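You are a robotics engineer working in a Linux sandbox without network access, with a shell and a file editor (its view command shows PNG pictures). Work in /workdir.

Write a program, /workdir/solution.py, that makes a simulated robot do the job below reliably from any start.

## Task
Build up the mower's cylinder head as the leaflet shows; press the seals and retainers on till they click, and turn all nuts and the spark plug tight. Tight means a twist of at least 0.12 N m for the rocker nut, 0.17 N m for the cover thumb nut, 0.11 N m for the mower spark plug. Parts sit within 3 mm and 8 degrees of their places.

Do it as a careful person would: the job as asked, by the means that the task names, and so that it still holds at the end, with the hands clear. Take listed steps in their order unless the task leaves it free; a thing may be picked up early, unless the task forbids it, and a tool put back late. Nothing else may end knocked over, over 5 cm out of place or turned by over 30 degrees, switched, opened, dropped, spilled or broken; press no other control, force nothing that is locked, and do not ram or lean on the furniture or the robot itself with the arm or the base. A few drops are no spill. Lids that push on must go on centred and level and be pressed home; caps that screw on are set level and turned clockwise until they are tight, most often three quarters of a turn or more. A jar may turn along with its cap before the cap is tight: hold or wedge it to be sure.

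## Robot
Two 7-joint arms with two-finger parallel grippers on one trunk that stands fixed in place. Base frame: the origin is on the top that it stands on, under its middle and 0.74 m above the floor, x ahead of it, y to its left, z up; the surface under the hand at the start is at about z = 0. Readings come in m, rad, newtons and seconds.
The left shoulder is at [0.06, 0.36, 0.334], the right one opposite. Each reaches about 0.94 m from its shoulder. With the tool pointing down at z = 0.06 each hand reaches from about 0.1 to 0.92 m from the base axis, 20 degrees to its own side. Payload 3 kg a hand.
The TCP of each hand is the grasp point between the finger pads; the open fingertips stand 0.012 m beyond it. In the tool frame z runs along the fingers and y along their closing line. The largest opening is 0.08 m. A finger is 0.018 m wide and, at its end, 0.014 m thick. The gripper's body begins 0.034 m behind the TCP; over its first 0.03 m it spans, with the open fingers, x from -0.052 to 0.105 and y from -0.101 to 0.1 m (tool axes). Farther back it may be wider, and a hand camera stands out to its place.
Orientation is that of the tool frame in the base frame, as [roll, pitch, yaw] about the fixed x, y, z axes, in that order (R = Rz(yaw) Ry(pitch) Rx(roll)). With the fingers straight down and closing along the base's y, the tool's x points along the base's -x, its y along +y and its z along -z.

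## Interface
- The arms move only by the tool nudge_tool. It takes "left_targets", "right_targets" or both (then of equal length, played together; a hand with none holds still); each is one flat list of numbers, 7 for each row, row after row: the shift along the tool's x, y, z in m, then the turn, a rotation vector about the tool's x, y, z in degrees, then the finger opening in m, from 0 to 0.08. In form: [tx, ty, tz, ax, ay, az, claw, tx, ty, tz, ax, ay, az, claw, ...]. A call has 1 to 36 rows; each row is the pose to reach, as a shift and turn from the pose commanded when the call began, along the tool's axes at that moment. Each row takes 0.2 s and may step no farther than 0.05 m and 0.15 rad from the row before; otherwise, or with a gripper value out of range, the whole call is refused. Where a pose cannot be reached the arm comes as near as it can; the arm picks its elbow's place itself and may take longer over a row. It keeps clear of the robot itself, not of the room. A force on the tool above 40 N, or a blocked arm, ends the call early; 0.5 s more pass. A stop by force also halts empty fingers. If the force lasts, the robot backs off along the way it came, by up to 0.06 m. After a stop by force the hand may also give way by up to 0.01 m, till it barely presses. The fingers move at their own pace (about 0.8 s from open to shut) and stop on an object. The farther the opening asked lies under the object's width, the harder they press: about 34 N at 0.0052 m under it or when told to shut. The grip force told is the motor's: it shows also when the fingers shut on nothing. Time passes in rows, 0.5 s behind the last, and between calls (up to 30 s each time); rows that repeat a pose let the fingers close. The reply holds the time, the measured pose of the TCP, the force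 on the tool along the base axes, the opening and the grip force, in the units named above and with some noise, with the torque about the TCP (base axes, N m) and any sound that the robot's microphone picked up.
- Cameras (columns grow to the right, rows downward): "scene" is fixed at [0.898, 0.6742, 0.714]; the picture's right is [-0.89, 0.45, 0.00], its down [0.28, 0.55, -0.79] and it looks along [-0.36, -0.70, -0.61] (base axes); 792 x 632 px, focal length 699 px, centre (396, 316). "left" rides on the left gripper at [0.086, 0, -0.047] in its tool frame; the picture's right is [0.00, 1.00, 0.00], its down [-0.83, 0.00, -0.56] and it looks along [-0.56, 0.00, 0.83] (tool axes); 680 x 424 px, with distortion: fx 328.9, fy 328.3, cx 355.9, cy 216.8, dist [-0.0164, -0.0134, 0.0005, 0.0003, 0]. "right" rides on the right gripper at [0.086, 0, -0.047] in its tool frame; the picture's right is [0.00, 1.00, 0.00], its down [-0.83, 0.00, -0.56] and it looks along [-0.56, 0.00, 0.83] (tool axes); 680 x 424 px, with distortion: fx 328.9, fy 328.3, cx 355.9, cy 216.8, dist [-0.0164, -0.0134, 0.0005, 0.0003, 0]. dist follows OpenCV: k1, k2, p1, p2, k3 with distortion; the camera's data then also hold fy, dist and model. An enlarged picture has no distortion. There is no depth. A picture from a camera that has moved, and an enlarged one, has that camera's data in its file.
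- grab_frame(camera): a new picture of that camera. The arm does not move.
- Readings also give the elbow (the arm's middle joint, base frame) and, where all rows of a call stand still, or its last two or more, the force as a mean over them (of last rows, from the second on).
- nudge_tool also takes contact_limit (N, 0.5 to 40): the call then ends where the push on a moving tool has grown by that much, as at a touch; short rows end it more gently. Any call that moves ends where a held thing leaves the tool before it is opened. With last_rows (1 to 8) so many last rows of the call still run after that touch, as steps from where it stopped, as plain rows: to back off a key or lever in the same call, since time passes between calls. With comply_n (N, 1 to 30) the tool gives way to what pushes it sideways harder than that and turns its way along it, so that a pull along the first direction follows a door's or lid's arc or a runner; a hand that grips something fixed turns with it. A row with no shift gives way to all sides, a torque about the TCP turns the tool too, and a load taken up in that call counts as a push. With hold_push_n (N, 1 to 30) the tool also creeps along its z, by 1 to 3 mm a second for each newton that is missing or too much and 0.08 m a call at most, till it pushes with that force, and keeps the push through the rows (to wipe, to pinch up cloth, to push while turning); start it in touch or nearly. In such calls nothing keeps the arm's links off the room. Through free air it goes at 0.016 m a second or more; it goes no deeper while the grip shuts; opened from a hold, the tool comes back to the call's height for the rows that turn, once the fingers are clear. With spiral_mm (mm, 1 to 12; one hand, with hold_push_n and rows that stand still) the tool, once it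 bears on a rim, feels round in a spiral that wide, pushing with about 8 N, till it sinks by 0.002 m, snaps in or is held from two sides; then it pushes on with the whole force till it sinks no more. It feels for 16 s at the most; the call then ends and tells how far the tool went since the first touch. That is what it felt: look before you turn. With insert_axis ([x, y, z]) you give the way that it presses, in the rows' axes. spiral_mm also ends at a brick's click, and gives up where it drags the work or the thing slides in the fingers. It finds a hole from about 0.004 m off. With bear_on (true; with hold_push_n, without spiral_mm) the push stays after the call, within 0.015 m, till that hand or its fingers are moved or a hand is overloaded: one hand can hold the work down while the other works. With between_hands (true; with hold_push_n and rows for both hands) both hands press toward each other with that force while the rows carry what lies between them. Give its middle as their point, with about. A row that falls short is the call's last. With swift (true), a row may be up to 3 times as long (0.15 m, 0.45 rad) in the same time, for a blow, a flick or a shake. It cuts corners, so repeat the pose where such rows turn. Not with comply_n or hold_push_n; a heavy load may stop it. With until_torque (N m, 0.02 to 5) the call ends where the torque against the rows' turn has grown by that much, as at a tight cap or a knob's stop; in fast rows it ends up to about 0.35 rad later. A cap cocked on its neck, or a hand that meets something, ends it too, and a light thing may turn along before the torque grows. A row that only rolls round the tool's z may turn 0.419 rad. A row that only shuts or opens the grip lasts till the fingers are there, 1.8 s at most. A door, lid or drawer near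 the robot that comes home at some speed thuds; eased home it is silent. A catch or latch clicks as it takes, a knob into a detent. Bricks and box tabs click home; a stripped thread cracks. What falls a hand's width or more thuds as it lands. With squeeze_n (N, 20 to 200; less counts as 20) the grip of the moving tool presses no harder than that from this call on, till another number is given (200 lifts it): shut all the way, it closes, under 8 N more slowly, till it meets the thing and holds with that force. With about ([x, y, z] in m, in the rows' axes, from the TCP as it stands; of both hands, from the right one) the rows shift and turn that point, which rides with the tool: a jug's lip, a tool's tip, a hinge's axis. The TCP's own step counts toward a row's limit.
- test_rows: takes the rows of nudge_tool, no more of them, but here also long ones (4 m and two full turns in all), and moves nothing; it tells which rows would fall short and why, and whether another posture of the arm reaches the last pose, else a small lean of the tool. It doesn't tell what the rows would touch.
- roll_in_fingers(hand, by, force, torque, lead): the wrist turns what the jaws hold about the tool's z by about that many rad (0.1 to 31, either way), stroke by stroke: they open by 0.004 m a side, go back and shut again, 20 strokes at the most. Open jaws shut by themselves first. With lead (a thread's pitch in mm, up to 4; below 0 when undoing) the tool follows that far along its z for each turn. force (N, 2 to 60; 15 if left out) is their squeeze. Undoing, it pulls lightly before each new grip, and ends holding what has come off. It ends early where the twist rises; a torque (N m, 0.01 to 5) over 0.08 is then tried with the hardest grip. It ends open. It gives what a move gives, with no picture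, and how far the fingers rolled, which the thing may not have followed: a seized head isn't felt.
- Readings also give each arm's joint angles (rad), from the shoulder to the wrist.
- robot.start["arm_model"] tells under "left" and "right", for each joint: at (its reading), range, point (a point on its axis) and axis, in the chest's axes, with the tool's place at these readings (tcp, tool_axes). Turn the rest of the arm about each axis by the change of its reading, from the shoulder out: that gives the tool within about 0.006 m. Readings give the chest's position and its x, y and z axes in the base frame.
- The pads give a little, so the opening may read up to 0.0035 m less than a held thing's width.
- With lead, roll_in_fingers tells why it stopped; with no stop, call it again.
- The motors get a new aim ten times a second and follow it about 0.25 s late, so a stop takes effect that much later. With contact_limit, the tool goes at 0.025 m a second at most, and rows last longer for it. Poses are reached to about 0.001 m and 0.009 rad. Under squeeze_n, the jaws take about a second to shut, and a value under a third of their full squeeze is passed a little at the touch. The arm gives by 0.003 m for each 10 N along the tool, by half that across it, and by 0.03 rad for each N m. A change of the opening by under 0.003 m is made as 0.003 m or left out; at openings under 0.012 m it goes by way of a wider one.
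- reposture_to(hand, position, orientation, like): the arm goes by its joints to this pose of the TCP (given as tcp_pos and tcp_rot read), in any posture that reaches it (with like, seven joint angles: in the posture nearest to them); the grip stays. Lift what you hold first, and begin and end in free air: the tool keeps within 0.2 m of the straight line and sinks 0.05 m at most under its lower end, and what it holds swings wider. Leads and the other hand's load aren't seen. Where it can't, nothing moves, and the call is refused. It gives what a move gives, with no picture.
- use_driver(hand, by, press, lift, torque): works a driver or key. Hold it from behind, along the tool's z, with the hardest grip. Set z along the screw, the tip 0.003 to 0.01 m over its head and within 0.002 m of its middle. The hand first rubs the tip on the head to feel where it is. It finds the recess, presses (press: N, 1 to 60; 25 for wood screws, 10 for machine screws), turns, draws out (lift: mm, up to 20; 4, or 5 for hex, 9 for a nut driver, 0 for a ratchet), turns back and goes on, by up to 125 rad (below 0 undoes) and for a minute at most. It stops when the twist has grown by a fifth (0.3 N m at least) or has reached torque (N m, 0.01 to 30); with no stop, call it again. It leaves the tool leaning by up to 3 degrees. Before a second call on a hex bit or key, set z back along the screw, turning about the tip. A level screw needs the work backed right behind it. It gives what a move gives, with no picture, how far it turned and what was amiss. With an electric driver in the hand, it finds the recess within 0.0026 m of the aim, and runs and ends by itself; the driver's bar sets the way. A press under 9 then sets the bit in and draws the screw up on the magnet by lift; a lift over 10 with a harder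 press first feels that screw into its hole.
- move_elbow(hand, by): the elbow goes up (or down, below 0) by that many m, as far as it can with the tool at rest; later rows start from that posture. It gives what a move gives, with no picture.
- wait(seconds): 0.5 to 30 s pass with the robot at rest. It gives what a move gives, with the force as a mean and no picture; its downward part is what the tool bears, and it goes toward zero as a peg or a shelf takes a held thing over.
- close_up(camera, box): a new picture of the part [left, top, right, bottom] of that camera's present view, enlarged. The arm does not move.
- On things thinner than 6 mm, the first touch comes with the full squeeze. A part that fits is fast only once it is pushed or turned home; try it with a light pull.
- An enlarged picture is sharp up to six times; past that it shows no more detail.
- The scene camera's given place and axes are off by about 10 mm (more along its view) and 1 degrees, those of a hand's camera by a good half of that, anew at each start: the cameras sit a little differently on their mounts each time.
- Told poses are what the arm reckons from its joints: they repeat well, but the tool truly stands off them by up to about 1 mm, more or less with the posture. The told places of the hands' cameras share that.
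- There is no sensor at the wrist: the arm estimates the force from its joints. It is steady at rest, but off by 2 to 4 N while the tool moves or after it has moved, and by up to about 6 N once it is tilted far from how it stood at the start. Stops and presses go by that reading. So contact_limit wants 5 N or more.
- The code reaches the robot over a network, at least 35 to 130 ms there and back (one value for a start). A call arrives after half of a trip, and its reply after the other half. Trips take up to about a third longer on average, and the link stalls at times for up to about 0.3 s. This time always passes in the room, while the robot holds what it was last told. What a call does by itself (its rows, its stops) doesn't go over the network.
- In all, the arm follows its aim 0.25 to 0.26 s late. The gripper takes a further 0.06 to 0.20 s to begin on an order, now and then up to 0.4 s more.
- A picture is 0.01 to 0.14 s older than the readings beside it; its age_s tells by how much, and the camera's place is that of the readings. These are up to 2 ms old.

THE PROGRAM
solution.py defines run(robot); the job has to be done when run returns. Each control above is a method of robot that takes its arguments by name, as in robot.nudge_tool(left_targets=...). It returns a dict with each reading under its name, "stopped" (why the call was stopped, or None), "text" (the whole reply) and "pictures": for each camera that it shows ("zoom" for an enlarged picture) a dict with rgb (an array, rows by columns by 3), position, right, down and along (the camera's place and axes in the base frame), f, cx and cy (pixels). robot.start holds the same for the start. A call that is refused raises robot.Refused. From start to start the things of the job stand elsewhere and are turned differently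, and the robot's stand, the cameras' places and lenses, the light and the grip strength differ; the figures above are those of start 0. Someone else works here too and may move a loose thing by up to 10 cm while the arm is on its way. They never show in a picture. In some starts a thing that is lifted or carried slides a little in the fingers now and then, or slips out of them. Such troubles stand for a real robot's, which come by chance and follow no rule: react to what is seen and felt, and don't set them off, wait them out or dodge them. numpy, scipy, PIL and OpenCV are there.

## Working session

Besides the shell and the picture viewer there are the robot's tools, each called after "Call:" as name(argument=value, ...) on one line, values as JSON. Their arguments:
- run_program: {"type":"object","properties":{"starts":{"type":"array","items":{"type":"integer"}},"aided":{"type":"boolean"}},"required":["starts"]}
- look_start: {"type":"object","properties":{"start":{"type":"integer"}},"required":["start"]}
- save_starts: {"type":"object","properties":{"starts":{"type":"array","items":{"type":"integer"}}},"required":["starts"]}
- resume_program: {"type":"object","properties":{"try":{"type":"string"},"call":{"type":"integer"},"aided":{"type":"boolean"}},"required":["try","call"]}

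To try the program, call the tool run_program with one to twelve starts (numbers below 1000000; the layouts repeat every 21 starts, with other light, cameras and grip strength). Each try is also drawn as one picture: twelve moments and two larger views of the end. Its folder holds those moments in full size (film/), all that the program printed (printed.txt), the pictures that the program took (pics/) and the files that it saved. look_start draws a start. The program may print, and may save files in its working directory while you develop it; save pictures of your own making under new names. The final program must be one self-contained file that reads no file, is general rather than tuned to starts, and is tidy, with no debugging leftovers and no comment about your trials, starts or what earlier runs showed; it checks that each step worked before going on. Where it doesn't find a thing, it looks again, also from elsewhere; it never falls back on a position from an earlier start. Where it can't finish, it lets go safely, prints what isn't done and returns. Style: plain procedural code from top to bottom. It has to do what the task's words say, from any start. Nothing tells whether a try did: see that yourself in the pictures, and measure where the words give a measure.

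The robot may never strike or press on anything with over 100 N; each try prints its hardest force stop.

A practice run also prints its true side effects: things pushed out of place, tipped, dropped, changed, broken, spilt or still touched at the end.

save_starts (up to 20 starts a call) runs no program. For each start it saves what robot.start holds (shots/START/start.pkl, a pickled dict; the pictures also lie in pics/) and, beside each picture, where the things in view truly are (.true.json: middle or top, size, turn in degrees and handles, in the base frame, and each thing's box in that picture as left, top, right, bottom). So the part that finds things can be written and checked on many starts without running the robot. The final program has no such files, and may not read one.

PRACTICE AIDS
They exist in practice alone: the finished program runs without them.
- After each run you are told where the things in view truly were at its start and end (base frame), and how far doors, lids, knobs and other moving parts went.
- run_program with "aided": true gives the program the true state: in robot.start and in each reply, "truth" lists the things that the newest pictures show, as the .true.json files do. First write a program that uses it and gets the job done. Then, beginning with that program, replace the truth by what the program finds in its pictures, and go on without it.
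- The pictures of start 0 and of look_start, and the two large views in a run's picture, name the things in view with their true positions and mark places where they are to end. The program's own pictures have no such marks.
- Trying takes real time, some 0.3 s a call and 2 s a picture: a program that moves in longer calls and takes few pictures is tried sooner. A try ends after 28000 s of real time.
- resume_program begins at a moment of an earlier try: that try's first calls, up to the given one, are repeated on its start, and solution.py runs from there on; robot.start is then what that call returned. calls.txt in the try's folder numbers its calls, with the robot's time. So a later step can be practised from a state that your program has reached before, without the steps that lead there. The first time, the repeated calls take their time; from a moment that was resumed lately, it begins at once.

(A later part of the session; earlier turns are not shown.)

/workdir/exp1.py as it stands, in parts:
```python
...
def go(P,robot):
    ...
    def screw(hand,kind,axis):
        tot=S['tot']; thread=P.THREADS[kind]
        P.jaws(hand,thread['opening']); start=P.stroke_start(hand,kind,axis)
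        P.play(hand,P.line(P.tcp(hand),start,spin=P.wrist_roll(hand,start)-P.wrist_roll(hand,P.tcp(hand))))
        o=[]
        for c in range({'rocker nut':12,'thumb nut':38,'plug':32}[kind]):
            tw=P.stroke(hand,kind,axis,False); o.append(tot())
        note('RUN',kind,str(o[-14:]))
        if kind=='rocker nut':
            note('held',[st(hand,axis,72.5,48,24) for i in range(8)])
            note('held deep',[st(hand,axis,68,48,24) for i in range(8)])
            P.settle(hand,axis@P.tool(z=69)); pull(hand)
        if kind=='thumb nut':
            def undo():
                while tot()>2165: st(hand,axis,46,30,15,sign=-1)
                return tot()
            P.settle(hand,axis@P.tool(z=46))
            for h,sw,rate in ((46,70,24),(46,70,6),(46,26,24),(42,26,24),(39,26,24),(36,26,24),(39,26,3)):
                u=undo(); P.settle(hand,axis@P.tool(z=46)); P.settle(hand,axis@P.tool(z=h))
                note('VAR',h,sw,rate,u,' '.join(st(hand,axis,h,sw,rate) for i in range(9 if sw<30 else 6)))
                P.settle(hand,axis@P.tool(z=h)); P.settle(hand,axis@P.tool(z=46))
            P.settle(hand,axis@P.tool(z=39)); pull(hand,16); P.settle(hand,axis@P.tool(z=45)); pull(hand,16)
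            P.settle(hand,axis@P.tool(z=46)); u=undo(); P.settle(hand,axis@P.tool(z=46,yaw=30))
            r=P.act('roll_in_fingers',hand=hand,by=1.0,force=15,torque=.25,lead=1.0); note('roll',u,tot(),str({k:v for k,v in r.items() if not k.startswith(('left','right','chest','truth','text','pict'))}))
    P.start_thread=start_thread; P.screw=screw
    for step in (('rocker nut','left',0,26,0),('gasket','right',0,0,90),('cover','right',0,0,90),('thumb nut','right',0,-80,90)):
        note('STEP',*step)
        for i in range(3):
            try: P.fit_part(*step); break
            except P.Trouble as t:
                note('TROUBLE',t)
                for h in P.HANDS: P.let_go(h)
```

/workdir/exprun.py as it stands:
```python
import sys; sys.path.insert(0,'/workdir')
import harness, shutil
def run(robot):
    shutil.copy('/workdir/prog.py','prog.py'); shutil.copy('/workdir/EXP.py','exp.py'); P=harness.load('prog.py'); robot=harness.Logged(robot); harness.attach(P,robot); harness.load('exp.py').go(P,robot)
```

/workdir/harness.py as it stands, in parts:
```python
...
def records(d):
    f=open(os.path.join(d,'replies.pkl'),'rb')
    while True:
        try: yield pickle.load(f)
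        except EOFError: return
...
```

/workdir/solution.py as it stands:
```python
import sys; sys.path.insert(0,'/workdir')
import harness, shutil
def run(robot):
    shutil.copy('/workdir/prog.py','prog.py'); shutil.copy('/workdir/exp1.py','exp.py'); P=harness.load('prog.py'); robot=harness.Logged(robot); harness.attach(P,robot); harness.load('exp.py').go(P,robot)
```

```bash
cd /workdir; for s in 1 22 43 64; do echo == $s; grep "grip force\|RUN\|held\|PULL\|TROUBLE\|VAR\|roll\| ! " runs/021_start$s/log.txt | cut -c1-330; done; tail -22 runs/021_start1/log.txt | cut -c1-250
```

```text
== 1
  69    106   145 grip force 36.00 95
  87    191   259 RUN rocker nut [380, 669, 957, 1239, 1525, 1812, 2098, 2160, 2160, 2160, 2160, 2160]
 108    221   298 held ['2160/0.17', '2160/0.06', '2160/0.11', '2160/0.22', '2160/0.26', '2160/0.25', '2160/0.02', '2160/0.06']
 126    251   336 held deep ['2160/0.18', '2160/0.18', '2160/0.12', '2160/0.13', '2160/0.23', '2160/0.13', '2160/0.11', '2160/-0.07']
 138    263   356 PULL (0.0, -5.8) (0.0, -11.1) (0.0, -17.4) (1.0, -22.7) (3.4, -22.2) (5.4, -23.0) ('w', 5.4, -22.7)
 143    268   365 TROUBLE the left arm did not get to its place
 148    272   370 TROUBLE the left arm did not get to its place
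 153    276   375 TROUBLE the left arm did not get to its place
 158    281   381 TROUBLE the left arm did not get to its place
 163    285   385 TROUBLE the left arm did not get to its place
 168    289   389 TROUBLE the left arm did not get to its place
 173    293   394 TROUBLE the left arm did not get to its place
 178    297   400 TROUBLE the left arm did not get to its place
 183    301   405 TROUBLE the left arm did not get to its place
== 22
  69    108   148 grip force 28.80 95
  88    194   274 RUN rocker nut [384, 668, 945, 1224, 1510, 1794, 2081, 2160, 2160, 2160, 2160, 2160]
 110    224   314 held ['2160/0.13', '2160/-0.04', '2160/0.12', '2160/0.08', '2160/0.14', '2160/0.09', '2160/0.02', '2160/0.08']
 150    265   363 held deep ['2160/-0.01', '2160/-0.04', '2160/-0.04', '2160/-0.01', '2160/-0.07', '2160/-0.01', '2160/0.00', '2160/-0.03']
 162    277   386 PULL (0.1, -6.0) (0.1, -12.5) (0.2, -17.9) (3.2, -18.6) (4.5, -18.3) (7.2, -18.4) ('w', 7.2, -18.1)
 167    282   394 TROUBLE the left arm did not get to its place
 172    286   400 TROUBLE the left arm did not get to its place
 177    290   405 TROUBLE the left arm did not get to its place
 182    295   411 TROUBLE the left arm did not get to its place
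 187    299   415 TROUBLE the left arm did not get to its place
 192    304   421 TROUBLE the left arm did not get to its place
 197    308   425 TROUBLE the left arm did not get to its place
 202    312   431 TROUBLE the left arm did not get to its place
 207    316   436 TROUBLE the left arm did not get to its place
== 43
  67    110   153 grip force 27.90 94
  90    201   287 RUN rocker nut [373, 652, 934, 1221, 1506, 1790, 2077, 2160, 2160, 2160, 2160, 2160]
 106    225   328 held ['2160/0.05', '2160/-0.05', '2160/0.09', '2160/0.04', '2160/0.04', '2160/0.10', '2160/0.08', '2160/0.01']
 146    265   385 held deep ['2160/0.01', '2160/-0.01', '2160/0.00', '2160/0.02', '2160/0.17', '2160/-0.10', '2160/0.02', '2160/0.06']
 157    275   404   ! nudge_tool None stopped in row 1 (left hand): the held thing left the tool; the commanded pose is now the measured one
 158    278   407 PULL (0.0, -4.8) (0.0, -10.0) (0.2, -15.3) (1.6, -16.0) (3.6, -16.4) (11.8, -1.1) ('w', 11.6, -1.1)
 162    282   414 TROUBLE the left arm did not get to its place
 167    286   419 TROUBLE the left arm did not get to its place
 172    291   424 TROUBLE the left arm did not get to its place
 177    296   430 TROUBLE the left arm did not get to its place
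 182    300   436 TROUBLE the left arm did not get to its place
 187    305   443 TROUBLE the left arm did not get to its place
 192    309   447 TROUBLE the left arm did not get to its place
 197    314   453 TROUBLE the left arm did not get to its place
 202    318   458 TROUBLE the left arm did not get to its place
== 64
  69    110   149 grip force 31.00 95
  94    202   283 RUN rocker nut [374, 657, 943, 1224, 1501, 1789, 2077, 2161, 2161, 2161, 2161, 2161]
 111    225   315 held ['2161/0.22', '2161/-0.01', '2161/-0.03', '2161/0.12', '2161/-0.02', '2161/0.02', '2160/-0.04', '2160/-0.05']
 151    262   362 held deep ['2160/-0.07', '2160/-0.06', '2160/-0.05', '2160/0.00', '2160/-0.05', '2160/-0.04', '2160/-0.04', '2160/-0.05']
 162    272   380   ! nudge_tool None stopped in row 1 (left hand): the held thing left the tool; the commanded pose is now the measured one
 163    275   382 PULL (0.0, -4.9) (0.0, -11.6) (0.3, -17.2) (2.9, -17.1) (4.9, -16.5) (12.6, -0.2) ('w', 12.6, -0.2)
 167    279   388 TROUBLE the left arm did not get to its place
 172    283   394 TROUBLE the left arm did not get to its place
 177    288   399 TROUBLE the left arm did not get to its place
 182    292   405 TROUBLE the left arm did not get to its place
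 187    297   412 TROUBLE the left arm did not get to its place
 192    301   417 TROUBLE the left arm did not get to its place
 197    306   421 TROUBLE the left arm did not get to its place
 202    310   426 TROUBLE the left arm did not get to its place
 207    314   434 TROUBLE the left arm did not get to its place
  64     99   133 in hand rocker nut 0.72 [0.0 -0.1 0.0] [-0.1 -0.0 0.0]
  67    102   138 hover [-0.1 -0.5 -0.5] [0.2 -0.1 17.2]
  68    103   140 lowered rocker nut 60.62 True [0.70 0.60 1.10]
  69    106   145 grip force 36.00 95
  87    191   259 RUN rocker nut [380, 669, 957, 1239, 1525, 1812, 2098, 2160, 2160, 2160, 2160, 2160]
 108    221   298 held ['2160/0.17', '2160/0.06', '2160/0.11', '2160/0.22', '2160/0.26', '2160/0.25', '2160/0.02', '2160/0.06']
 126    251   336 held deep ['2160/0.18', '2160/0.18', '2160/0.12', '2160/0.13', '2160/0.23', '2160/0.13', '2160/0.11', '2160/-0.07']
 138    263   356 PULL (0.0, -5.8) (0.0, -11.1) (0.0, -17.4) (1.0, -22.7) (3.4, -22.2) (5.4, -23.0) ('w', 5.4, -22.7)
 142    267   364 seated rocker nut 0.86 [-0.1 0.0 0.9] [0.3 -0.9 -0.0]
 142    267   364 DONE rocker nut [([415, 66, 146], 168.0, 0, [139, 154])]
 142    267   364 STEP gasket right 0 0 90
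 143    268   365 TROUBLE the left arm did not get to its place
 148    272   370 TROUBLE the left arm did not get to its place
 153    276   375 TROUBLE the left arm did not get to its place
 157    280   379 STEP cover right 0 0 90
 158    281   381 TROUBLE the left arm did not get to its place
 163    285   385 TROUBLE the left arm did not get to its place
 168    289   389 TROUBLE the left arm did not get to its place
 172    292   392 STEP thumb nut right 0 -80 90
 173    293   394 TROUBLE the left arm did not get to its place
 178    297   400 TROUBLE the left arm did not get to its place
 183    301   405 TROUBLE the left arm did not get to its place
```

```bash
cd /workdir; cat > calls.py <<'E'
import harness,sys,numpy as np
d,lo,hi=sys.argv[1],int(sys.argv[2]),int(sys.argv[3]); n=0
for nm,kw,r in harness.records('runs/'+d):
    if nm=='start': continue
    if 'refused' in r: print('refused',r); continue
    n+=1
    if lo<=n<=hi:
        h='right' if 'right_targets' in kw or 'right' in (kw.get('hand'),kw.get('camera')) else 'left'
        rows=np.reshape(kw.get(h+'_targets',[]),(-1,7))
        ex={k:v for k,v in r.items() if not k.startswith(('left','right','chest','truth','text','pict','clock','stops so','mean f')) and v}
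        print(n,r['clock'],nm[:5],h[0],len(rows),(rows[-1]*[1e3,1e3,1e3,1,1,1,1e3]).round().astype(int).tolist() if len(rows) else '',{k:v for k,v in kw.items() if 'targets' not in k and k not in('box','camera','insert_axis')} or '','->',(np.array(r[h+'_tcp_pos'])*1000).round(1).tolist(),np.degrees(r[h+'_tcp_rot']).round().astype(int).tolist(),'F',r[h+'_ft_force'],'w',round(r[h+'_gripper_width']*1000,1),r[h+'_joint angles'] if '-q' in sys.argv else '',str(ex)[:200] if ex else '')
    if n>hi: break
E
python calls.py 021_start1 86 90 -q;  python calls.py 021_start1 138 146 -q
```

```text
86 184.6 nudge l 26 [0, 0, 0, 0, 0, 0, 26]  -> [414.9, 66.2, 159.0] [-180, 0, -120] F [0.4, 0.6, 0.0] w 25.7 [0.394, 0.047, 0.293, 2.532, -0.021, 0.56, 1.744] 
87 191.2 nudge l 26 [0, 0, 0, 0, 0, 0, 26]  -> [414.9, 66.2, 158.9] [-180, 0, -121] F [0.0, 1.1, -0.1] w 25.7 [0.396, 0.047, 0.291, 2.532, -0.023, 0.559, 1.74] 
88 192.6 nudge l 3 [0, 0, 0, 0, 0, 48, 0]  -> [415.3, 65.7, 159.0] [180, 0, -169] F [1.3, 0.6, -0.1] w 16.9 [0.368, 0.051, 0.321, 2.527, -0.028, 0.567, 0.909] 
89 193.5 nudge l 1 [0, 0, 0, 0, 0, 0, 29]  -> [415.3, 65.7, 158.9] [-180, 0, -169] F [0.5, 0.6, -0.4] w 28.9 [0.368, 0.051, 0.321, 2.527, -0.028, 0.565, 0.901] 
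90 194.9 nudge l 3 [0, 0, 0, 0, 0, 48, 0]  -> [415.4, 65.6, 158.9] [180, 0, 143] F [1.1, 1.1, 0.1] w 16.9 [0.339, 0.051, 0.351, 2.531, -0.035, 0.559, 0.072] 
138 262.6 wait l 0  {'seconds': 2} -> [415.9, 67.2, 160.8] [-180, 1, -119] F [0.4, 0.7, -22.9] w 16.1 [-0.813, 1.698, 1.686, 2.4, -1.58, 1.751, -3.648] 
139 264.8 nudge l 1 [0, 0, 0, 0, 0, 0, 29]  -> [416.0, 67.2, 160.8] [-180, 1, -119] F [0.1, 1.1, -0.7] w 29.1 [-0.815, 1.696, 1.684, 2.4, -1.578, 1.747, -3.648] 
140 265.9 nudge l 3 [0, 0, -55, 0, 0, 0, 29]  -> [415.8, 67.2, 222.3] [-180, 0, -119] F [0.5, 0.5, -1.6] w 29.1 [-0.794, 1.602, 1.815, 2.367, -1.422, 1.768, -3.643] 
141 266.9 nudge l 2 [0, 0, 7, 0, 0, 0, 29]  -> [415.8, 66.9, 215.9] [-180, 0, -119] F [0.0, 0.6, -0.6] w 29.1 [-0.798, 1.604, 1.799, 2.37, -1.435, 1.759, -3.643] Traceback (most recent call last):
  File "/workdir/calls.py", line 11, in <module>
    print(n,r['clock'],nm[:5],h[0],len(rows),(rows[-1]*[1e3,1e3,1e3,1,1,1,1e3]).round().astype(int).tolist() if len(rows) else '',{k:v for k,v in kw.items() if 'targets' not in k and k not in('box','camera','insert_axis')} or '','->',(np.array(r[h+'_tcp_pos'])*1000).round(1).tolist(),np.degrees(r[h+'_tcp_rot']).round().astype(int).tolist(),'F',r[h+'_ft_force'],'w',round(r[h+'_gripper_width']*1000,1),r[h+'_joint angles'] if '-q' in sys.argv else '',str(ex)[:200] if ex else '')
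            ~^^^^^^^^^
KeyError: 'clock'
```

```bash
cd /workdir; sed -i "s/for step in (('rocker nut','left',0,26,0),/for step in (/" exp1.py; sed -i "s/for h,sw,rate in (.*/for h,sw,rate in ((46,70,24),(46,70,6),(42,26,24),(38,26,24),(38,26,3)):/" exp1.py; sed -i "s/'thumb nut':38/'thumb nut':42/" exp1.py; sed -i 's/\*1000,1),r\[h/*1000,1),r[h/; s/print(n,r\[.clock.\]/print(n,r.get("clock")/' calls.py; python - <<'E'
import re
s=open('/workdir/calls.py').read()
s=s.replace("    if lo<=n<=hi:\n","    if lo<=n<=hi and 'clock' not in r: print(n,nm)\n    elif lo<=n<=hi:\n")
open('/workdir/calls.py','w').write(s)
E
sed 's/EXP/exp1/' exprun.py > solution.py
```

```text
(no output)
```

Call:
run_program(starts=[1,43], aided=true)

```text
start 1: the program ran to its end; ended at 1039 s after 702 calls; force stops 9, the hardest at 51 N; side effects: none; picture: runs/022_start1/film.png
truly, at the start (base frame, m): valve spring middle [0.592, 0.129, 0.015], turned 84.0 degrees; pushrod middle [0.393, 0.287, 0.055], turned 100.0 degrees; rocker arm middle [0.628, 0.331, 0.01], turned 61.0 degrees; valve spring middle [0.549, 0.298, 0.015], turned 97.0 degrees; pushrod middle [0.385, 0.329, 0.055], turned 100.0 degrees; rocker arm middle [0.519, 0.447, 0.01], turned 104.0 degrees; guide plate middle [0.628, 0.051, 0.01], turned 56.0 degrees; cork gasket middle [0.408, -0.306, 0.018], turned 96.0 degrees; rocker cover middle [0.567, -0.257, 0.049], turned 89.0 degrees; stem seal middle [0.649, 0.149, 0.006], turned 62.0 degrees; spring retainer middle [0.528, 0.183, 0.005], turned 114.0 degrees; rocker nut middle [0.408, 0.226, 0.008], turned 74.0 degrees; cover thumb nut middle [0.62, -0.108, 0.016], turned 93.0 degrees; stem seal middle [0.661, 0.223, 0.006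], turned 124.0 degrees; spring retainer middle [0.494, 0.245, 0.005], turned 56.0 degrees; rocker nut middle [0.468, 0.292, 0.008], turned 117.0 degrees
truly, at the end (base frame, m): valve spring middle [0.592, 0.129, 0.015], turned 84.0 degrees; pushrod middle [0.393, 0.287, 0.055], turned 100.0 degrees; rocker arm middle [0.628, 0.331, 0.01], turned 61.0 degrees; valve spring middle [0.549, 0.298, 0.015], turned 97.0 degrees; pushrod middle [0.385, 0.329, 0.055], turned 100.0 degrees; rocker arm middle [0.519, 0.447, 0.01], turned 104.0 degrees; guide plate middle [0.628, 0.051, 0.01], turned 56.0 degrees; cork gasket middle [0.415, 0.039, 0.087], turned -90.0 degrees; rocker cover middle [0.415, 0.041, 0.138], turned 90.0 degrees; stem seal middle [0.649, 0.149, 0.006], turned 62.0 degrees; spring retainer middle [0.528, 0.183, 0.005], turned 114.0 degrees; rocker nut middle [0.408, 0.226, 0.008], turned 74.0 degrees; cover thumb nut middle [0.415, -0.04, 0.109], turned 91.0 degrees; stem seal middle [0.661, 0.223, 0.006], turned 124.0 degrees; spring retainer middle [0.494, 0.245, 0.005], turned 56.0 degrees; rocker nut middle [0.468, 0.292, 0.008], turned 117.0 degrees

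start 43: the program ran to its end; ended at 1000 s after 612 calls; force stops 10, the hardest at 48 N; side effects: none; picture: runs/022_start43/film.png
truly, at the start (base frame, m): valve spring middle [0.592, 0.129, 0.015], turned 84.0 degrees; pushrod middle [0.393, 0.287, 0.055], turned 100.0 degrees; rocker arm middle [0.628, 0.331, 0.01], turned 61.0 degrees; valve spring middle [0.549, 0.298, 0.015], turned 97.0 degrees; pushrod middle [0.385, 0.329, 0.055], turned 100.0 degrees; rocker arm middle [0.519, 0.447, 0.01], turned 104.0 degrees; guide plate middle [0.628, 0.051, 0.01], turned 56.0 degrees; cork gasket middle [0.408, -0.306, 0.018], turned 96.0 degrees; rocker cover middle [0.567, -0.257, 0.049], turned 89.0 degrees; stem seal middle [0.649, 0.149, 0.006], turned 62.0 degrees; spring retainer middle [0.528, 0.183, 0.005], turned 114.0 degrees; rocker nut middle [0.408, 0.226, 0.008], turned 74.0 degrees; cover thumb nut middle [0.62, -0.108, 0.016], turned 93.0 degrees; stem seal middle [0.661, 0.223, 0.006], turned 124.0 degrees; spring retainer middle [0.494, 0.245, 0.005], turned 56.0 degrees; rocker nut middle [0.468, 0.292, 0.008], turned 117.0 degrees
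truly, at the end (base frame, m): valve spring middle [0.592, 0.129, 0.015], turned 84.0 degrees; pushrod middle [0.393, 0.287, 0.055], turned 100.0 degrees; rocker arm middle [0.628, 0.331, 0.01], turned 61.0 degrees; valve spring middle [0.549, 0.298, 0.015], turned 97.0 degrees; pushrod middle [0.385, 0.329, 0.055], turned 100.0 degrees; rocker arm middle [0.519, 0.447, 0.01], turned 104.0 degrees; guide plate middle [0.628, 0.051, 0.01], turned 56.0 degrees; cork gasket middle [0.415, 0.039, 0.087], turned -90.0 degrees; rocker cover middle [0.415, 0.041, 0.138], turned 90.0 degrees; stem seal middle [0.649, 0.149, 0.006], turned 62.0 degrees; spring retainer middle [0.528, 0.183, 0.005], turned 114.0 degrees; rocker nut middle [0.408, 0.226, 0.008], turned 74.0 degrees; cover thumb nut middle [0.415, -0.04, 0.109], turned 97.0 degrees; stem seal middle [0.661, 0.223, 0.006], turned 124.0 degrees; spring retainer middle [0.494, 0.245, 0.005], turned 56.0 degrees; rocker nut middle [0.468, 0.292, 0.008], turned 117.0 degrees
```

```bash
cd /workdir; for s in 1 43; do echo == $s; grep "grip force\|RUN\|held\|PULL\|TROUBLE\|VAR\|roll\| ! " runs/022_start$s/log.txt | cut -c1-400; done
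```

```text
== 1
 114    168   236 grip force 36.40 35
 187    298   415   ! nudge_tool None stopped in row 5 (right hand): the force on the tool passed its limit at 46 N (the readings are from after the stop); the commanded pose is now the measured one
 201    325   479 RUN thumb nut [1980, 2041, 2108, 2178, 2207, 2219, 2231, 2234, 2237, 2238, 2239, 2241, 2242, 2243]
 331    507   900   ! nudge_tool None stopped in row 4 (right hand): the force on the tool passed its limit at 40 N (the readings are from after the stop); the commanded pose is now the measured one
 341    525   943   ! nudge_tool None stopped in row 4 (right hand): the force on the tool passed its limit at 40 N (the readings are from after the stop); the commanded pose is now the measured one
 342    527   948 VAR 46 70 24 2155 2194/0.23 2208/0.19 2210/0.00! 2217/0.02 2221/0.06 2221/0.43!
 400    624  1164   ! nudge_tool None stopped in row 13 (right hand): the force on the tool passed its limit at 47 N (the readings are from after the stop); the commanded pose is now the measured one
 401    625  1167 VAR 46 70 6 2156 2199/0.17 2212/-0.01 2219/0.01 2223/0.06 2227/0.10 2225/-0.10!
 486    740  1491   ! nudge_tool None stopped in row 3 (right hand): the force on the tool passed its limit at 45 N (the readings are from after the stop); the commanded pose is now the measured one
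 497    755  1540   ! nudge_tool None stopped in row 3 (right hand): the force on the tool passed its limit at 45 N (the readings are from after the stop); the commanded pose is now the measured one
 498    757  1544 VAR 42 26 24 2156 2175/0.97 2193/0.08 2202/0.11 2209/-0.03 2214/0.13 2220/0.19! 2223/0.03 2225/0.13 2225/-0.03!
 549    825  1703   ! nudge_tool None stopped in row 3 (right hand): the force on the tool passed its limit at 47 N (the readings are from after the stop); the commanded pose is now the measured one
 554    834  1720   ! nudge_tool None stopped in row 3 (right hand): the force on the tool passed its limit at 51 N (the readings are from after the stop); the commanded pose is now the measured one
 570    857  1788 VAR 38 26 24 2146 2168/1.10 2186/0.06 2196/0.21! 2202/0.22 2205/0.14! 2210/0.10 2213/0.02 2217/0.01 2220/0.02
 638    960  2080 VAR 38 26 3 2157 2176/1.24 2193/0.07 2201/0.19 2208/0.08 2212/0.09 2213/0.06 2214/-0.05 2215/-0.04 2217/0.07
 656    978  2139 PULL (0.8, -24.3) (1.5, -25.1) (2.4, -10.6) (3.4, -7.2) (4.9, -20.4) (6.3, -20.1) ('w', 10.1, -10.6)
 667    988  2175   ! nudge_tool None stopped in row 1 (right hand): the force on the tool passed its limit at 40 N (the readings are from after the stop); the commanded pose is now the measured one
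 668    990  2183 PULL (0.5, 10.7) (1.1, -16.4) (2.1, 4.4) (3.1, 3.1) (4.2, -18.3) (6.3, 0.1) ('w', 6.4, 0.9)
 700   1038  2278 roll 2142 2182 {'stopped': None, 'clock': 1037.6, 'stops so far': '9, the hardest at 51 N', 'fingers rolled': 0.995, 'strokes': 1}
== 43
 111    174   243 grip force 27.20 34
 172    310   452 RUN thumb nut [1996, 2059, 2129, 2178, 2182, 2184, 2195, 2207, 2210, 2213, 2216, 2218, 2220, 2222]
 247    424   727   ! nudge_tool None stopped in row 4 (right hand): the force on the tool passed its limit at 40 N (the readings are from after the stop); the commanded pose is now the measured one
 254    436   757   ! nudge_tool None stopped in row 4 (right hand): the force on the tool passed its limit at 40 N (the readings are from after the stop); the commanded pose is now the measured one
 255    438   760 VAR 46 70 24 2157 2191/0.96 2195/0.04 2202/0.06 2202/-0.08! 2206/-0.01 2207/0.36!
 288    498   902   ! nudge_tool None stopped in row 12 (right hand): the force on the tool passed its limit at 44 N (the readings are from after the stop); the commanded pose is now the measured one
 298    519   951 VAR 46 70 6 2156 2194/0.81 2199/0.09 2205/0.04 2206/-0.02! 2208/0.07 2211/0.00
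 331    567  1045   ! nudge_tool None stopped in row 3 (right hand): the force on the tool passed its limit at 40 N (the readings are from after the stop); the commanded pose is now the measured one
 348    593  1119   ! nudge_tool None stopped in row 3 (right hand): the force on the tool passed its limit at 40 N (the readings are from after the stop); the commanded pose is now the measured one
 354    602  1141 VAR 42 26 24 2160 2182/0.10 2197/0.03! 2199/0.07 2204/0.17 2207/-0.02 2209/0.03 2210/-0.04 2211/-0.06! 2212/-0.13
 400    666  1269   ! nudge_tool None stopped in row 3 (right hand): the force on the tool passed its limit at 47 N (the readings are from after the stop); the commanded pose is now the measured one
 406    676  1293   ! nudge_tool None stopped in row 3 (right hand): the force on the tool passed its limit at 48 N (the readings are from after the stop); the commanded pose is now the measured one
 411    683  1317   ! nudge_tool None stopped in row 3 (right hand): the force on the tool passed its limit at 46 N (the readings are from after the stop); the commanded pose is now the measured one
 423    701  1356   ! nudge_tool None stopped in row 3 (right hand): the force on the tool passed its limit at 47 N (the readings are from after the stop); the commanded pose is now the measured one
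 424    703  1361 VAR 38 26 24 2158 2182/0.10 2203/0.00! 2204/0.04 2206/-0.13! 2207/0.00 2224/-0.01! 2225/0.18 2226/0.06 2226/-0.13!
 526    862  1727   ! nudge_tool None stopped in row 10 (right hand): the force on the tool passed its limit at 45 N (the readings are from after the stop); the commanded pose is now the measured one
 551    911  1857 VAR 38 26 3 2150 2176/0.21 2182/-0.03! 2190/-0.01 2198/0.24 2202/0.05 2206/-0.01 2207/0.01 2209/0.03 2211/-0.13
 566    928  1902 PULL (0.4, -4.1) (0.9, -28.1) (2.1, -24.3) (3.5, -31.1) (5.4, -30.1) ('w', 9.3, -4.6)
 576    940  1931   ! nudge_tool None stopped in row 1 (right hand): the held thing left the tool; the commanded pose is now the measured one
 577    942  1936 PULL (0.5, -15.5) (1.6, -9.1) (2.5, -3.2) (7.1, -5.5) ('w', 7.2, -5.5)
 610    999  2061 roll 2158 2175 {'stopped': None, 'clock': 998.9, 'stops so far': '10, the hardest at 48 N', 'fingers rolled': 0.995, 'strokes': 1}
```

```bash
cd /workdir; python calls.py 022_start1 176 200 -q | cut -c1-250;  python calls.py 022_start1 322 343 | cut -c1-200; python calls.py 022_start1 640 668 | cut -c1-170
```

```text
176 275.1 nudge r 2 [-1, 1, 0, 0, 0, -1, 29]  -> [415.6, -39.0, 130.9] [180, 0, -54] F [-0.5, -0.3, 0.7] w 29.4 [-0.182, 0.26, 0.873, 2.459, -0.384, 0.546, -1.185] 
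177 277.7 nudge r 8 [0, 0, 0, 0, 0, 0, 29]  -> [415.9, -39.0, 131.3] [-180, 0, -54] F [-0.3, -0.1, -0.3] w 28.6 [-0.182, 0.255, 0.873, 2.463, -0.382, 0.538, -1.19] 
178 280.4 nudge r 8 [0, 0, 0, 0, 0, 0, 29]  -> [415.9, -39.4, 131.0] [-180, 0, -54] F [1.3, -0.1, 0.8] w 28.6 [-0.18, 0.255, 0.869, 2.463, -0.38, 0.538, -1.197] 
179 283.0 nudge r 8 [0, 0, 0, 0, 0, 0, 29]  -> [415.5, -38.9, 131.1] [-180, 0, -54] F [0.6, 0.5, 0.2] w 29.4 [-0.173, 0.253, 0.866, 2.463, -0.38, 0.539, -1.192] 
180 285.5 nudge r 8 [0, 0, 0, 0, 0, 0, 29]  -> [415.9, -38.8, 131.3] [-180, 0, -54] F [0.6, -0.5, 1.4] w 29.4 [-0.168, 0.253, 0.862, 2.459, -0.384, 0.545, -1.189] 
181 286.5 nudge r 2 [0, 0, 1, 0, 0, 1, 29]  -> [415.7, -39.9, 130.3] [-180, 1, -55] F [-0.5, 0.3, 1.0] w 29.4 [-0.176, 0.255, 0.866, 2.466, -0.367, 0.534, -1.19] 
182 287.4 nudge r 2 [0, -1, 0, 0, 1, 0, 29]  -> [416.1, -38.9, 131.3] [180, 0, -54] F [-0.9, -0.3, -0.2] w 29.4 [-0.162, 0.255, 0.857, 2.456, -0.386, 0.552, -1.18] 
183 288.4 nudge r 2 [0, 0, 1, 0, 0, 0, 29]  -> [416.1, -39.2, 130.3] [180, 0, -55] F [0.1, -0.4, 0.9] w 29.4 [-0.168, 0.257, 0.859, 2.457, -0.379, 0.546, -1.182] 
184 290.9 nudge r 8 [0, 0, 0, 0, 0, 0, 29]  -> [415.8, -39.1, 130.2] [-180, 0, -55] F [-0.4, -0.3, 1.2] w 28.6 [-0.164, 0.257, 0.857, 2.459, -0.382, 0.543, -1.182] 
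185 293.5 nudge r 8 [0, 0, 0, 0, 0, 0, 29]  -> [416.0, -39.0, 130.6] [180, 0, -54] F [0.2, -0.4, 0.9] w 29.4 [-0.129, 0.246, 0.826, 2.457, -0.354, 0.545, -1.204] 
186 296.0 nudge r 8 [0, 0, 0, 0, 0, 0, 29]  -> [416.4, -38.9, 130.6] [180, 0, -54] F [-0.9, -0.6, 1.0] w 28.9 [-0.159, 0.255, 0.852, 2.456, -0.367, 0.546, -1.201] 
187 297.9 nudge r 8 [0, 0, 0, 0, 0, 0, 29]  -> [412.9, -44.5, 127.4] [180, 1, -116] F [-1.8, -5.9, 10.2] w 32.5 [0.024, 0.201, 0.67, 2.492, -0.243, 0.496, -0.216] {'stopped': 'stopped in row 5 (right hand): the force on the tool passed its limit at 4
188 300.2 nudge r 9 [-6, 0, -3, 0, 1, -61, 29]  -> [414.9, -39.4, 129.9] [180, 0, -55] F [-0.3, -0.9, 0.9] w 29.4 [-0.119, 0.244, 0.815, 2.461, -0.36, 0.543, -1.19] 
189 301.2 nudge r 2 [1, -1, -1, 0, 0, 0, 29]  -> [416.0, -39.8, 130.8] [180, 0, -55] F [-0.1, -1.6, 0.9] w 29.4 [-0.127, 0.246, 0.822, 2.456, -0.346, 0.552, -1.204] 
190 303.8 nudge r 8 [0, 0, 0, 0, 0, 0, 29]  -> [416.3, -39.5, 130.7] [180, 0, -54] F [-0.8, -0.7, 0.2] w 29.1 [-0.141, 0.251, 0.834, 2.456, -0.351, 0.55, -1.215] 
191 304.7 nudge r 2 [0, 0, 0, 0, 0, 0, 29]  -> [416.1, -39.5, 130.7] [180, 0, -55] F [0.2, -0.6, 0.3] w 29.1 [-0.133, 0.246, 0.827, 2.459, -0.358, 0.543, -1.19] 
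192 307.4 nudge r 8 [0, 0, 0, 0, 0, 0, 29]  -> [415.7, -39.5, 130.7] [-180, 0, -55] F [0.3, 0.1, 0.6] w 29.1 [-0.099, 0.234, 0.796, 2.466, -0.344, 0.531, -1.206] 
193 308.4 nudge r 2 [0, 0, 0, 0, 0, 0, 29]  -> [415.9, -39.5, 130.7] [-180, 0, -55] F [0.4, 0.1, 0.7] w 29.1 [-0.103, 0.237, 0.799, 2.463, -0.33, 0.536, -1.213] 
194 311.1 nudge r 8 [0, 0, 0, 0, 0, 0, 29]  -> [416.6, -39.0, 131.5] [-180, 0, -55] F [0.9, -0.2, 0.6] w 29.1 [-0.127, 0.244, 0.822, 2.457, -0.351, 0.545, -1.203] 
195 312.1 nudge r 2 [0, 1, 1, 0, 0, 0, 29]  -> [415.3, -39.1, 130.4] [-180, 0, -55] F [-1.2, 0.7, 0.9] w 29.1 [-0.126, 0.243, 0.822, 2.463, -0.349, 0.541, -1.194] 
196 313.1 nudge r 2 [1, 0, 0, 0, 0, -1, 29]  -> [416.2, -39.1, 130.5] [180, 0, -54] F [-0.4, -0.3, 1.1] w 29.1 [-0.133, 0.248, 0.826, 2.457, -0.344, 0.546, -1.216] 
197 315.8 nudge r 8 [0, 0, 0, 0, 0, 0, 29]  -> [416.4, -39.3, 130.9] [180, 0, -54] F [2.0, 0.2, 0.5] w 28.9 [-0.103, 0.239, 0.798, 2.457, -0.321, 0.546, -1.239] 
198 316.8 nudge r 2 [0, 0, 0, 0, 0, 1, 29]  -> [416.1, -39.1, 130.9] [-180, 0, -55] F [1.1, 0.6, 0.2] w 28.9 [-0.098, 0.234, 0.794, 2.464, -0.325, 0.531, -1.222] 
199 319.5 nudge r 8 [0, 0, 0, 0, 0, 0, 29]  -> [415.8, -39.6, 130.7] [-180, 0, -54] F [0.0, 1.5, 1.3] w 28.9 [-0.12, 0.239, 0.815, 2.464, -0.346, 0.534, -1.21] 
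200 322.2 nudge r 8 [0, 0, 0, 0, 0, 0, 29]  -> [416.1, -39.7, 130.8] [-180, 0, -55] F [-1.6, 0.2, -0.1] w 28.9 [-0.086, 0.23, 0.782, 2.466, -0.328, 0.529, -1.216] 
322 493.4 nudge r 2 [-1, 0, 0, 0, 0, 0, 29]  -> [416.1, -39.0, 129.8] [180, 0, -89] F [-0.8, 0.6, 1.0] w 29.4  
323 494.4 nudge r 2 [0, 0, -1, 0, 0, 0, 29]  -> [416.3, -38.9, 130.9] [180, 0, -90] F [0.2, 1.1, 1.0] w 29.4  
324 496.1 nudge r 4 [0, 0, 0, 0, 0, 70, 0]  -> [411.8, -41.0, 130.1] [179, 1, -158] F [-14.0, -9.0, 2.2] w 21.3  
325 497.1 nudge r 1 [0, 0, 0, 0, 0, 0, 29]  -> [412.4, -44.0, 130.1] [179, 1, -159] F [-17.7, -19.1, 6.1] w 27.6  
326 500.6 nudge r 15 [-5, 3, 0, 0, 2, -104, 29]  -> [418.6, -36.6, 131.4] [178, -1, -56] F [-5.2, -6.1, 3.8] w 30.2  
327 501.7 nudge r 2 [1, 4, 1, 2, -1, -1, 29]  -> [417.0, -37.4, 130.6] [-180, 0, -55] F [0.4, 1.7, 1.7] w 29.1  
328 502.7 nudge r 2 [1, 2, 0, 0, 0, 0, 29]  -> [416.3, -39.4, 131.1] [180, 0, -55] F [0.1, 1.9, -0.1] w 29.1  
329 504.4 nudge r 4 [0, 0, 0, 0, 0, 70, 0]  -> [415.6, -39.0, 130.9] [180, 0, -125] F [-3.1, 1.5, 1.4] w 21.3  
330 505.8 nudge r 1 [0, 0, 0, 0, 0, 0, 29]  -> [415.5, -39.1, 131.1] [180, 0, -125] F [-0.3, 0.6, 0.3] w 29.4  
331 507.4 nudge r 4 [0, 0, 0, 0, 0, 70, 0]  -> [410.8, -41.1, 130.4] [178, 2, -162] F [-1.2, -0.9, 0.4] w 21.3  {'stopped': 'stopped in row 4 (right hand): the force on the tool passed its limit at 40
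332 508.8 nudge r 1 [0, 0, 0, 0, 0, 0, 29]  -> [411.8, -44.2, 129.9] [178, 2, -163] F [-1.5, -7.9, 2.3] w 28.3  
333 512.4 nudge r 15 [-5, 3, -1, 0, 4, -108, 29]  -> [415.4, -36.7, 131.2] [180, 0, -55] F [0.6, 0.5, 1.3] w 29.4  
334 513.3 nudge r 2 [2, 1, 0, 0, 0, 0, 29]  -> [415.6, -38.8, 130.1] [-180, 0, -55] F [-0.4, -1.4, 1.0] w 29.4  
335 514.2 nudge r 2 [1, 0, -1, 0, 0, 0, 29]  -> [415.6, -39.5, 131.4] [180, 0, -55] F [-0.3, 0.0, -0.8] w 29.4  
336 515.8 nudge r 4 [0, 0, 0, 0, 0, 70, 0]  -> [415.0, -39.6, 130.9] [180, 0, -125] F [-8.0, 1.2, 9.9] w 21.3  
337 518.1 nudge r 1 [0, 0, 0, 0, 0, 0, 29]  -> [415.5, -39.6, 131.5] [180, 0, -125] F [0.2, -0.4, -1.6] w 29.1  
338 520.7 nudge r 10 [-1, 0, 1, 0, 0, -70, 29]  -> [416.4, -39.2, 130.9] [180, 0, -54] F [-0.4, 0.0, -0.5] w 29.1  
339 522.2 nudge r 4 [0, 0, 0, 0, 0, 70, 0]  -> [415.5, -38.9, 130.8] [180, 0, -124] F [-10.3, -0.5, 16.0] w 21.3  
340 523.6 nudge r 1 [0, 0, 0, 0, 0, 0, 29]  -> [415.6, -38.9, 131.2] [180, 0, -124] F [0.7, 1.0, -0.3] w 29.1  
341 525.2 nudge r 4 [0, 0, 0, 0, 0, 70, 0]  -> [410.9, -41.2, 130.4] [178, 2, -163] F [-0.3, -1.9, 1.2] w 21.3  {'stopped': 'stopped in row 4 (right hand): the force on the tool passed its limit at 40
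342 526.6 nudge r 1 [0, 0, 0, 0, 0, 0, 29]  -> [411.7, -44.2, 130.0] [178, 2, -163] F [1.1, -8.5, 0.5] w 28.1  
343 529.3 nudge r 11 [-6, 3, 0, 1, 4, -73, 29]  -> [415.8, -36.5, 130.6] [180, -1, -90] F [-0.9, 1.6, -0.2] w 29.4  
640 962.1 nudge r 2 [0, 1, -1, 0, 0, 0, 29]  -> [415.9, -39.3, 123.2] [180, 0, -90] F [0.2, 0.6, 0.9] w 28.9  
641 963.0 nudge r 2 [0, 0, 0, 0, 0, 0, 29]  -> [415.9, -39.4, 123.1] [-180, 0, -89] F [0.2, 0.8, 0.3] w 28.9  
642 964.0 nudge r 2 [0, 0, -8, 0, 0, 0, 29]  -> [415.9, -39.9, 130.4] [-180, 0, -90] F [-0.4, 1.1, -0.2] w 28.9  
643 964.9 nudge r 2 [-1, 0, 0, 0, 0, 0, 29]  -> [416.1, -38.8, 130.1] [-180, 0, -90] F [0.5, 0.9, -0.9] w 28.9  
644 965.9 nudge r 2 [0, 0, -1, 0, 0, 0, 29]  -> [416.0, -39.0, 131.5] [180, 0, -90] F [-0.2, -0.1, -0.9] w 28.9  
645 966.8 nudge r 2 [0, 0, 8, 0, 0, 0, 29]  -> [415.7, -39.3, 124.1] [180, 0, -90] F [0.2, 0.8, 0.2] w 28.9  
646 967.8 nudge r 2 [0, 0, 0, 0, 0, 0, 29]  -> [415.6, -39.2, 124.1] [-180, 0, -90] F [0.7, 0.1, -0.1] w 28.9  
647 968.7 nudge r 2 [0, 0, 0, 0, 0, 0, 29]  -> [416.6, -39.7, 123.1] [-180, 0, -90] F [0.0, 1.4, -0.3] w 28.9  
648 969.9 nudge r 1 [0, 0, 0, 0, 0, 0, 0]  -> [415.1, -39.7, 123.0] [-180, 0, -90] F [2.5, 4.1, -11.9] w 21.8  
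649 971.0 nudge r 3 [0, 0, 0, 0, 0, 0, 0]  -> [415.1, -39.7, 123.5] [-180, 0, -90] F [-9.9, 0.3, 11.0] w 21.8  
650 971.8 nudge r 1 [0, 0, -2, 0, 0, 0, 0]  -> [415.1, -39.5, 124.3] [-180, 0, -90] F [1.7, 4.2, -13.3] w 21.6  
651 972.5 nudge r 1 [0, 0, -2, 0, 0, 0, 0]  -> [415.3, -39.5, 125.0] [-180, 0, -90] F [1.8, 5.2, -14.1] w 21.6  
652 973.3 nudge r 1 [0, 0, -2, 0, 0, 0, 0]  -> [415.2, -39.6, 125.9] [180, 0, -90] F [-5.4, 2.9, 0.4] w 21.6  
653 974.0 nudge r 1 [0, 0, -2, 0, 0, 0, 0]  -> [415.2, -39.5, 126.9] [-180, 0, -90] F [-7.3, 2.7, 3.8] w 21.6  
654 974.8 nudge r 1 [0, 0, -2, 0, 0, 0, 0]  -> [415.2, -39.4, 128.4] [180, 0, -90] F [-1.5, 6.0, -9.4] w 21.8  
655 975.5 nudge r 1 [0, 0, -2, 0, 0, 0, 0]  -> [415.2, -40.0, 129.8] [180, 0, -90] F [-1.6, 3.6, -9.1] w 21.8  
656 978.1 wait l 0  {'seconds': 2} -> [449.7, 431.1, 338.9] [-180, 0, 180] F [-1.6, 0.3, 0.0] w 80.1  
657 979.5 nudge r 1 [0, 0, 0, 0, 0, 0, 29]  -> [415.5, -39.7, 134.0] [-180, 0, -90] F [-0.9, 0.3, -1.1] w 29.4  
658 980.4 nudge r 2 [0, 0, 4, 0, 0, 0, 29]  -> [417.1, -39.4, 131.1] [-180, 0, -90] F [-1.0, 0.1, -0.4] w 29.4  
659 981.4 nudge r 2 [0, 1, 1, 0, 0, 0, 29]  -> [415.9, -39.2, 129.7] [-180, 0, -90] F [-0.3, 0.6, 0.2] w 29.4  
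660 982.3 nudge r 1 [0, 0, 0, 0, 0, 0, 0]  -> [415.3, -39.3, 130.2] [180, 0, -90] F [-8.4, -0.7, 12.9] w 21.3  
661 983.5 nudge r 3 [0, 0, 0, 0, 0, 0, 0]  -> [415.3, -39.2, 130.7] [180, 0, -90] F [-1.2, 0.8, -0.5] w 21.3  
662 984.2 nudge r 1 [0, 0, -2, 0, 0, 0, 0]  -> [415.2, -39.1, 131.2] [180, 0, -90] F [-8.3, -0.4, 10.2] w 21.3  
663 985.0 nudge r 1 [0, 0, -2, 0, 0, 0, 0]  -> [415.3, -39.1, 131.8] [180, 0, -90] F [3.5, 4.9, -16.9] w 21.3  
664 985.7 nudge r 1 [0, 0, -2, 0, 0, 0, 0]  -> [415.2, -39.3, 132.8] [180, 0, -90] F [-7.1, 1.1, 3.9] w 21.3  
665 986.5 nudge r 1 [0, 0, -2, 0, 0, 0, 0]  -> [415.3, -39.0, 133.8] [180, 0, -90] F [-6.4, -0.3, 2.6] w 21.3  
666 987.2 nudge r 1 [0, 0, -2, 0, 0, 0, 0]  -> [415.3, -39.1, 134.9] [180, 0, -90] F [2.4, 1.4, -18.8] w 21.3  
667 988.0 nudge r 1 [0, 0, -2, 0, 0, 0, 0]  -> [415.7, -38.7, 137.0] [180, 0, -90] F [-0.1, -0.5, -0.4] w 0.0  {'stopped': 'stopped in row 1 (right hand): the force on th
668 990.5 wait l 0  {'seconds': 2} -> [449.7, 431.1, 338.9] [-180, 0, 180] F [-2.0, 0.5, -0.1] w 80.1  
```

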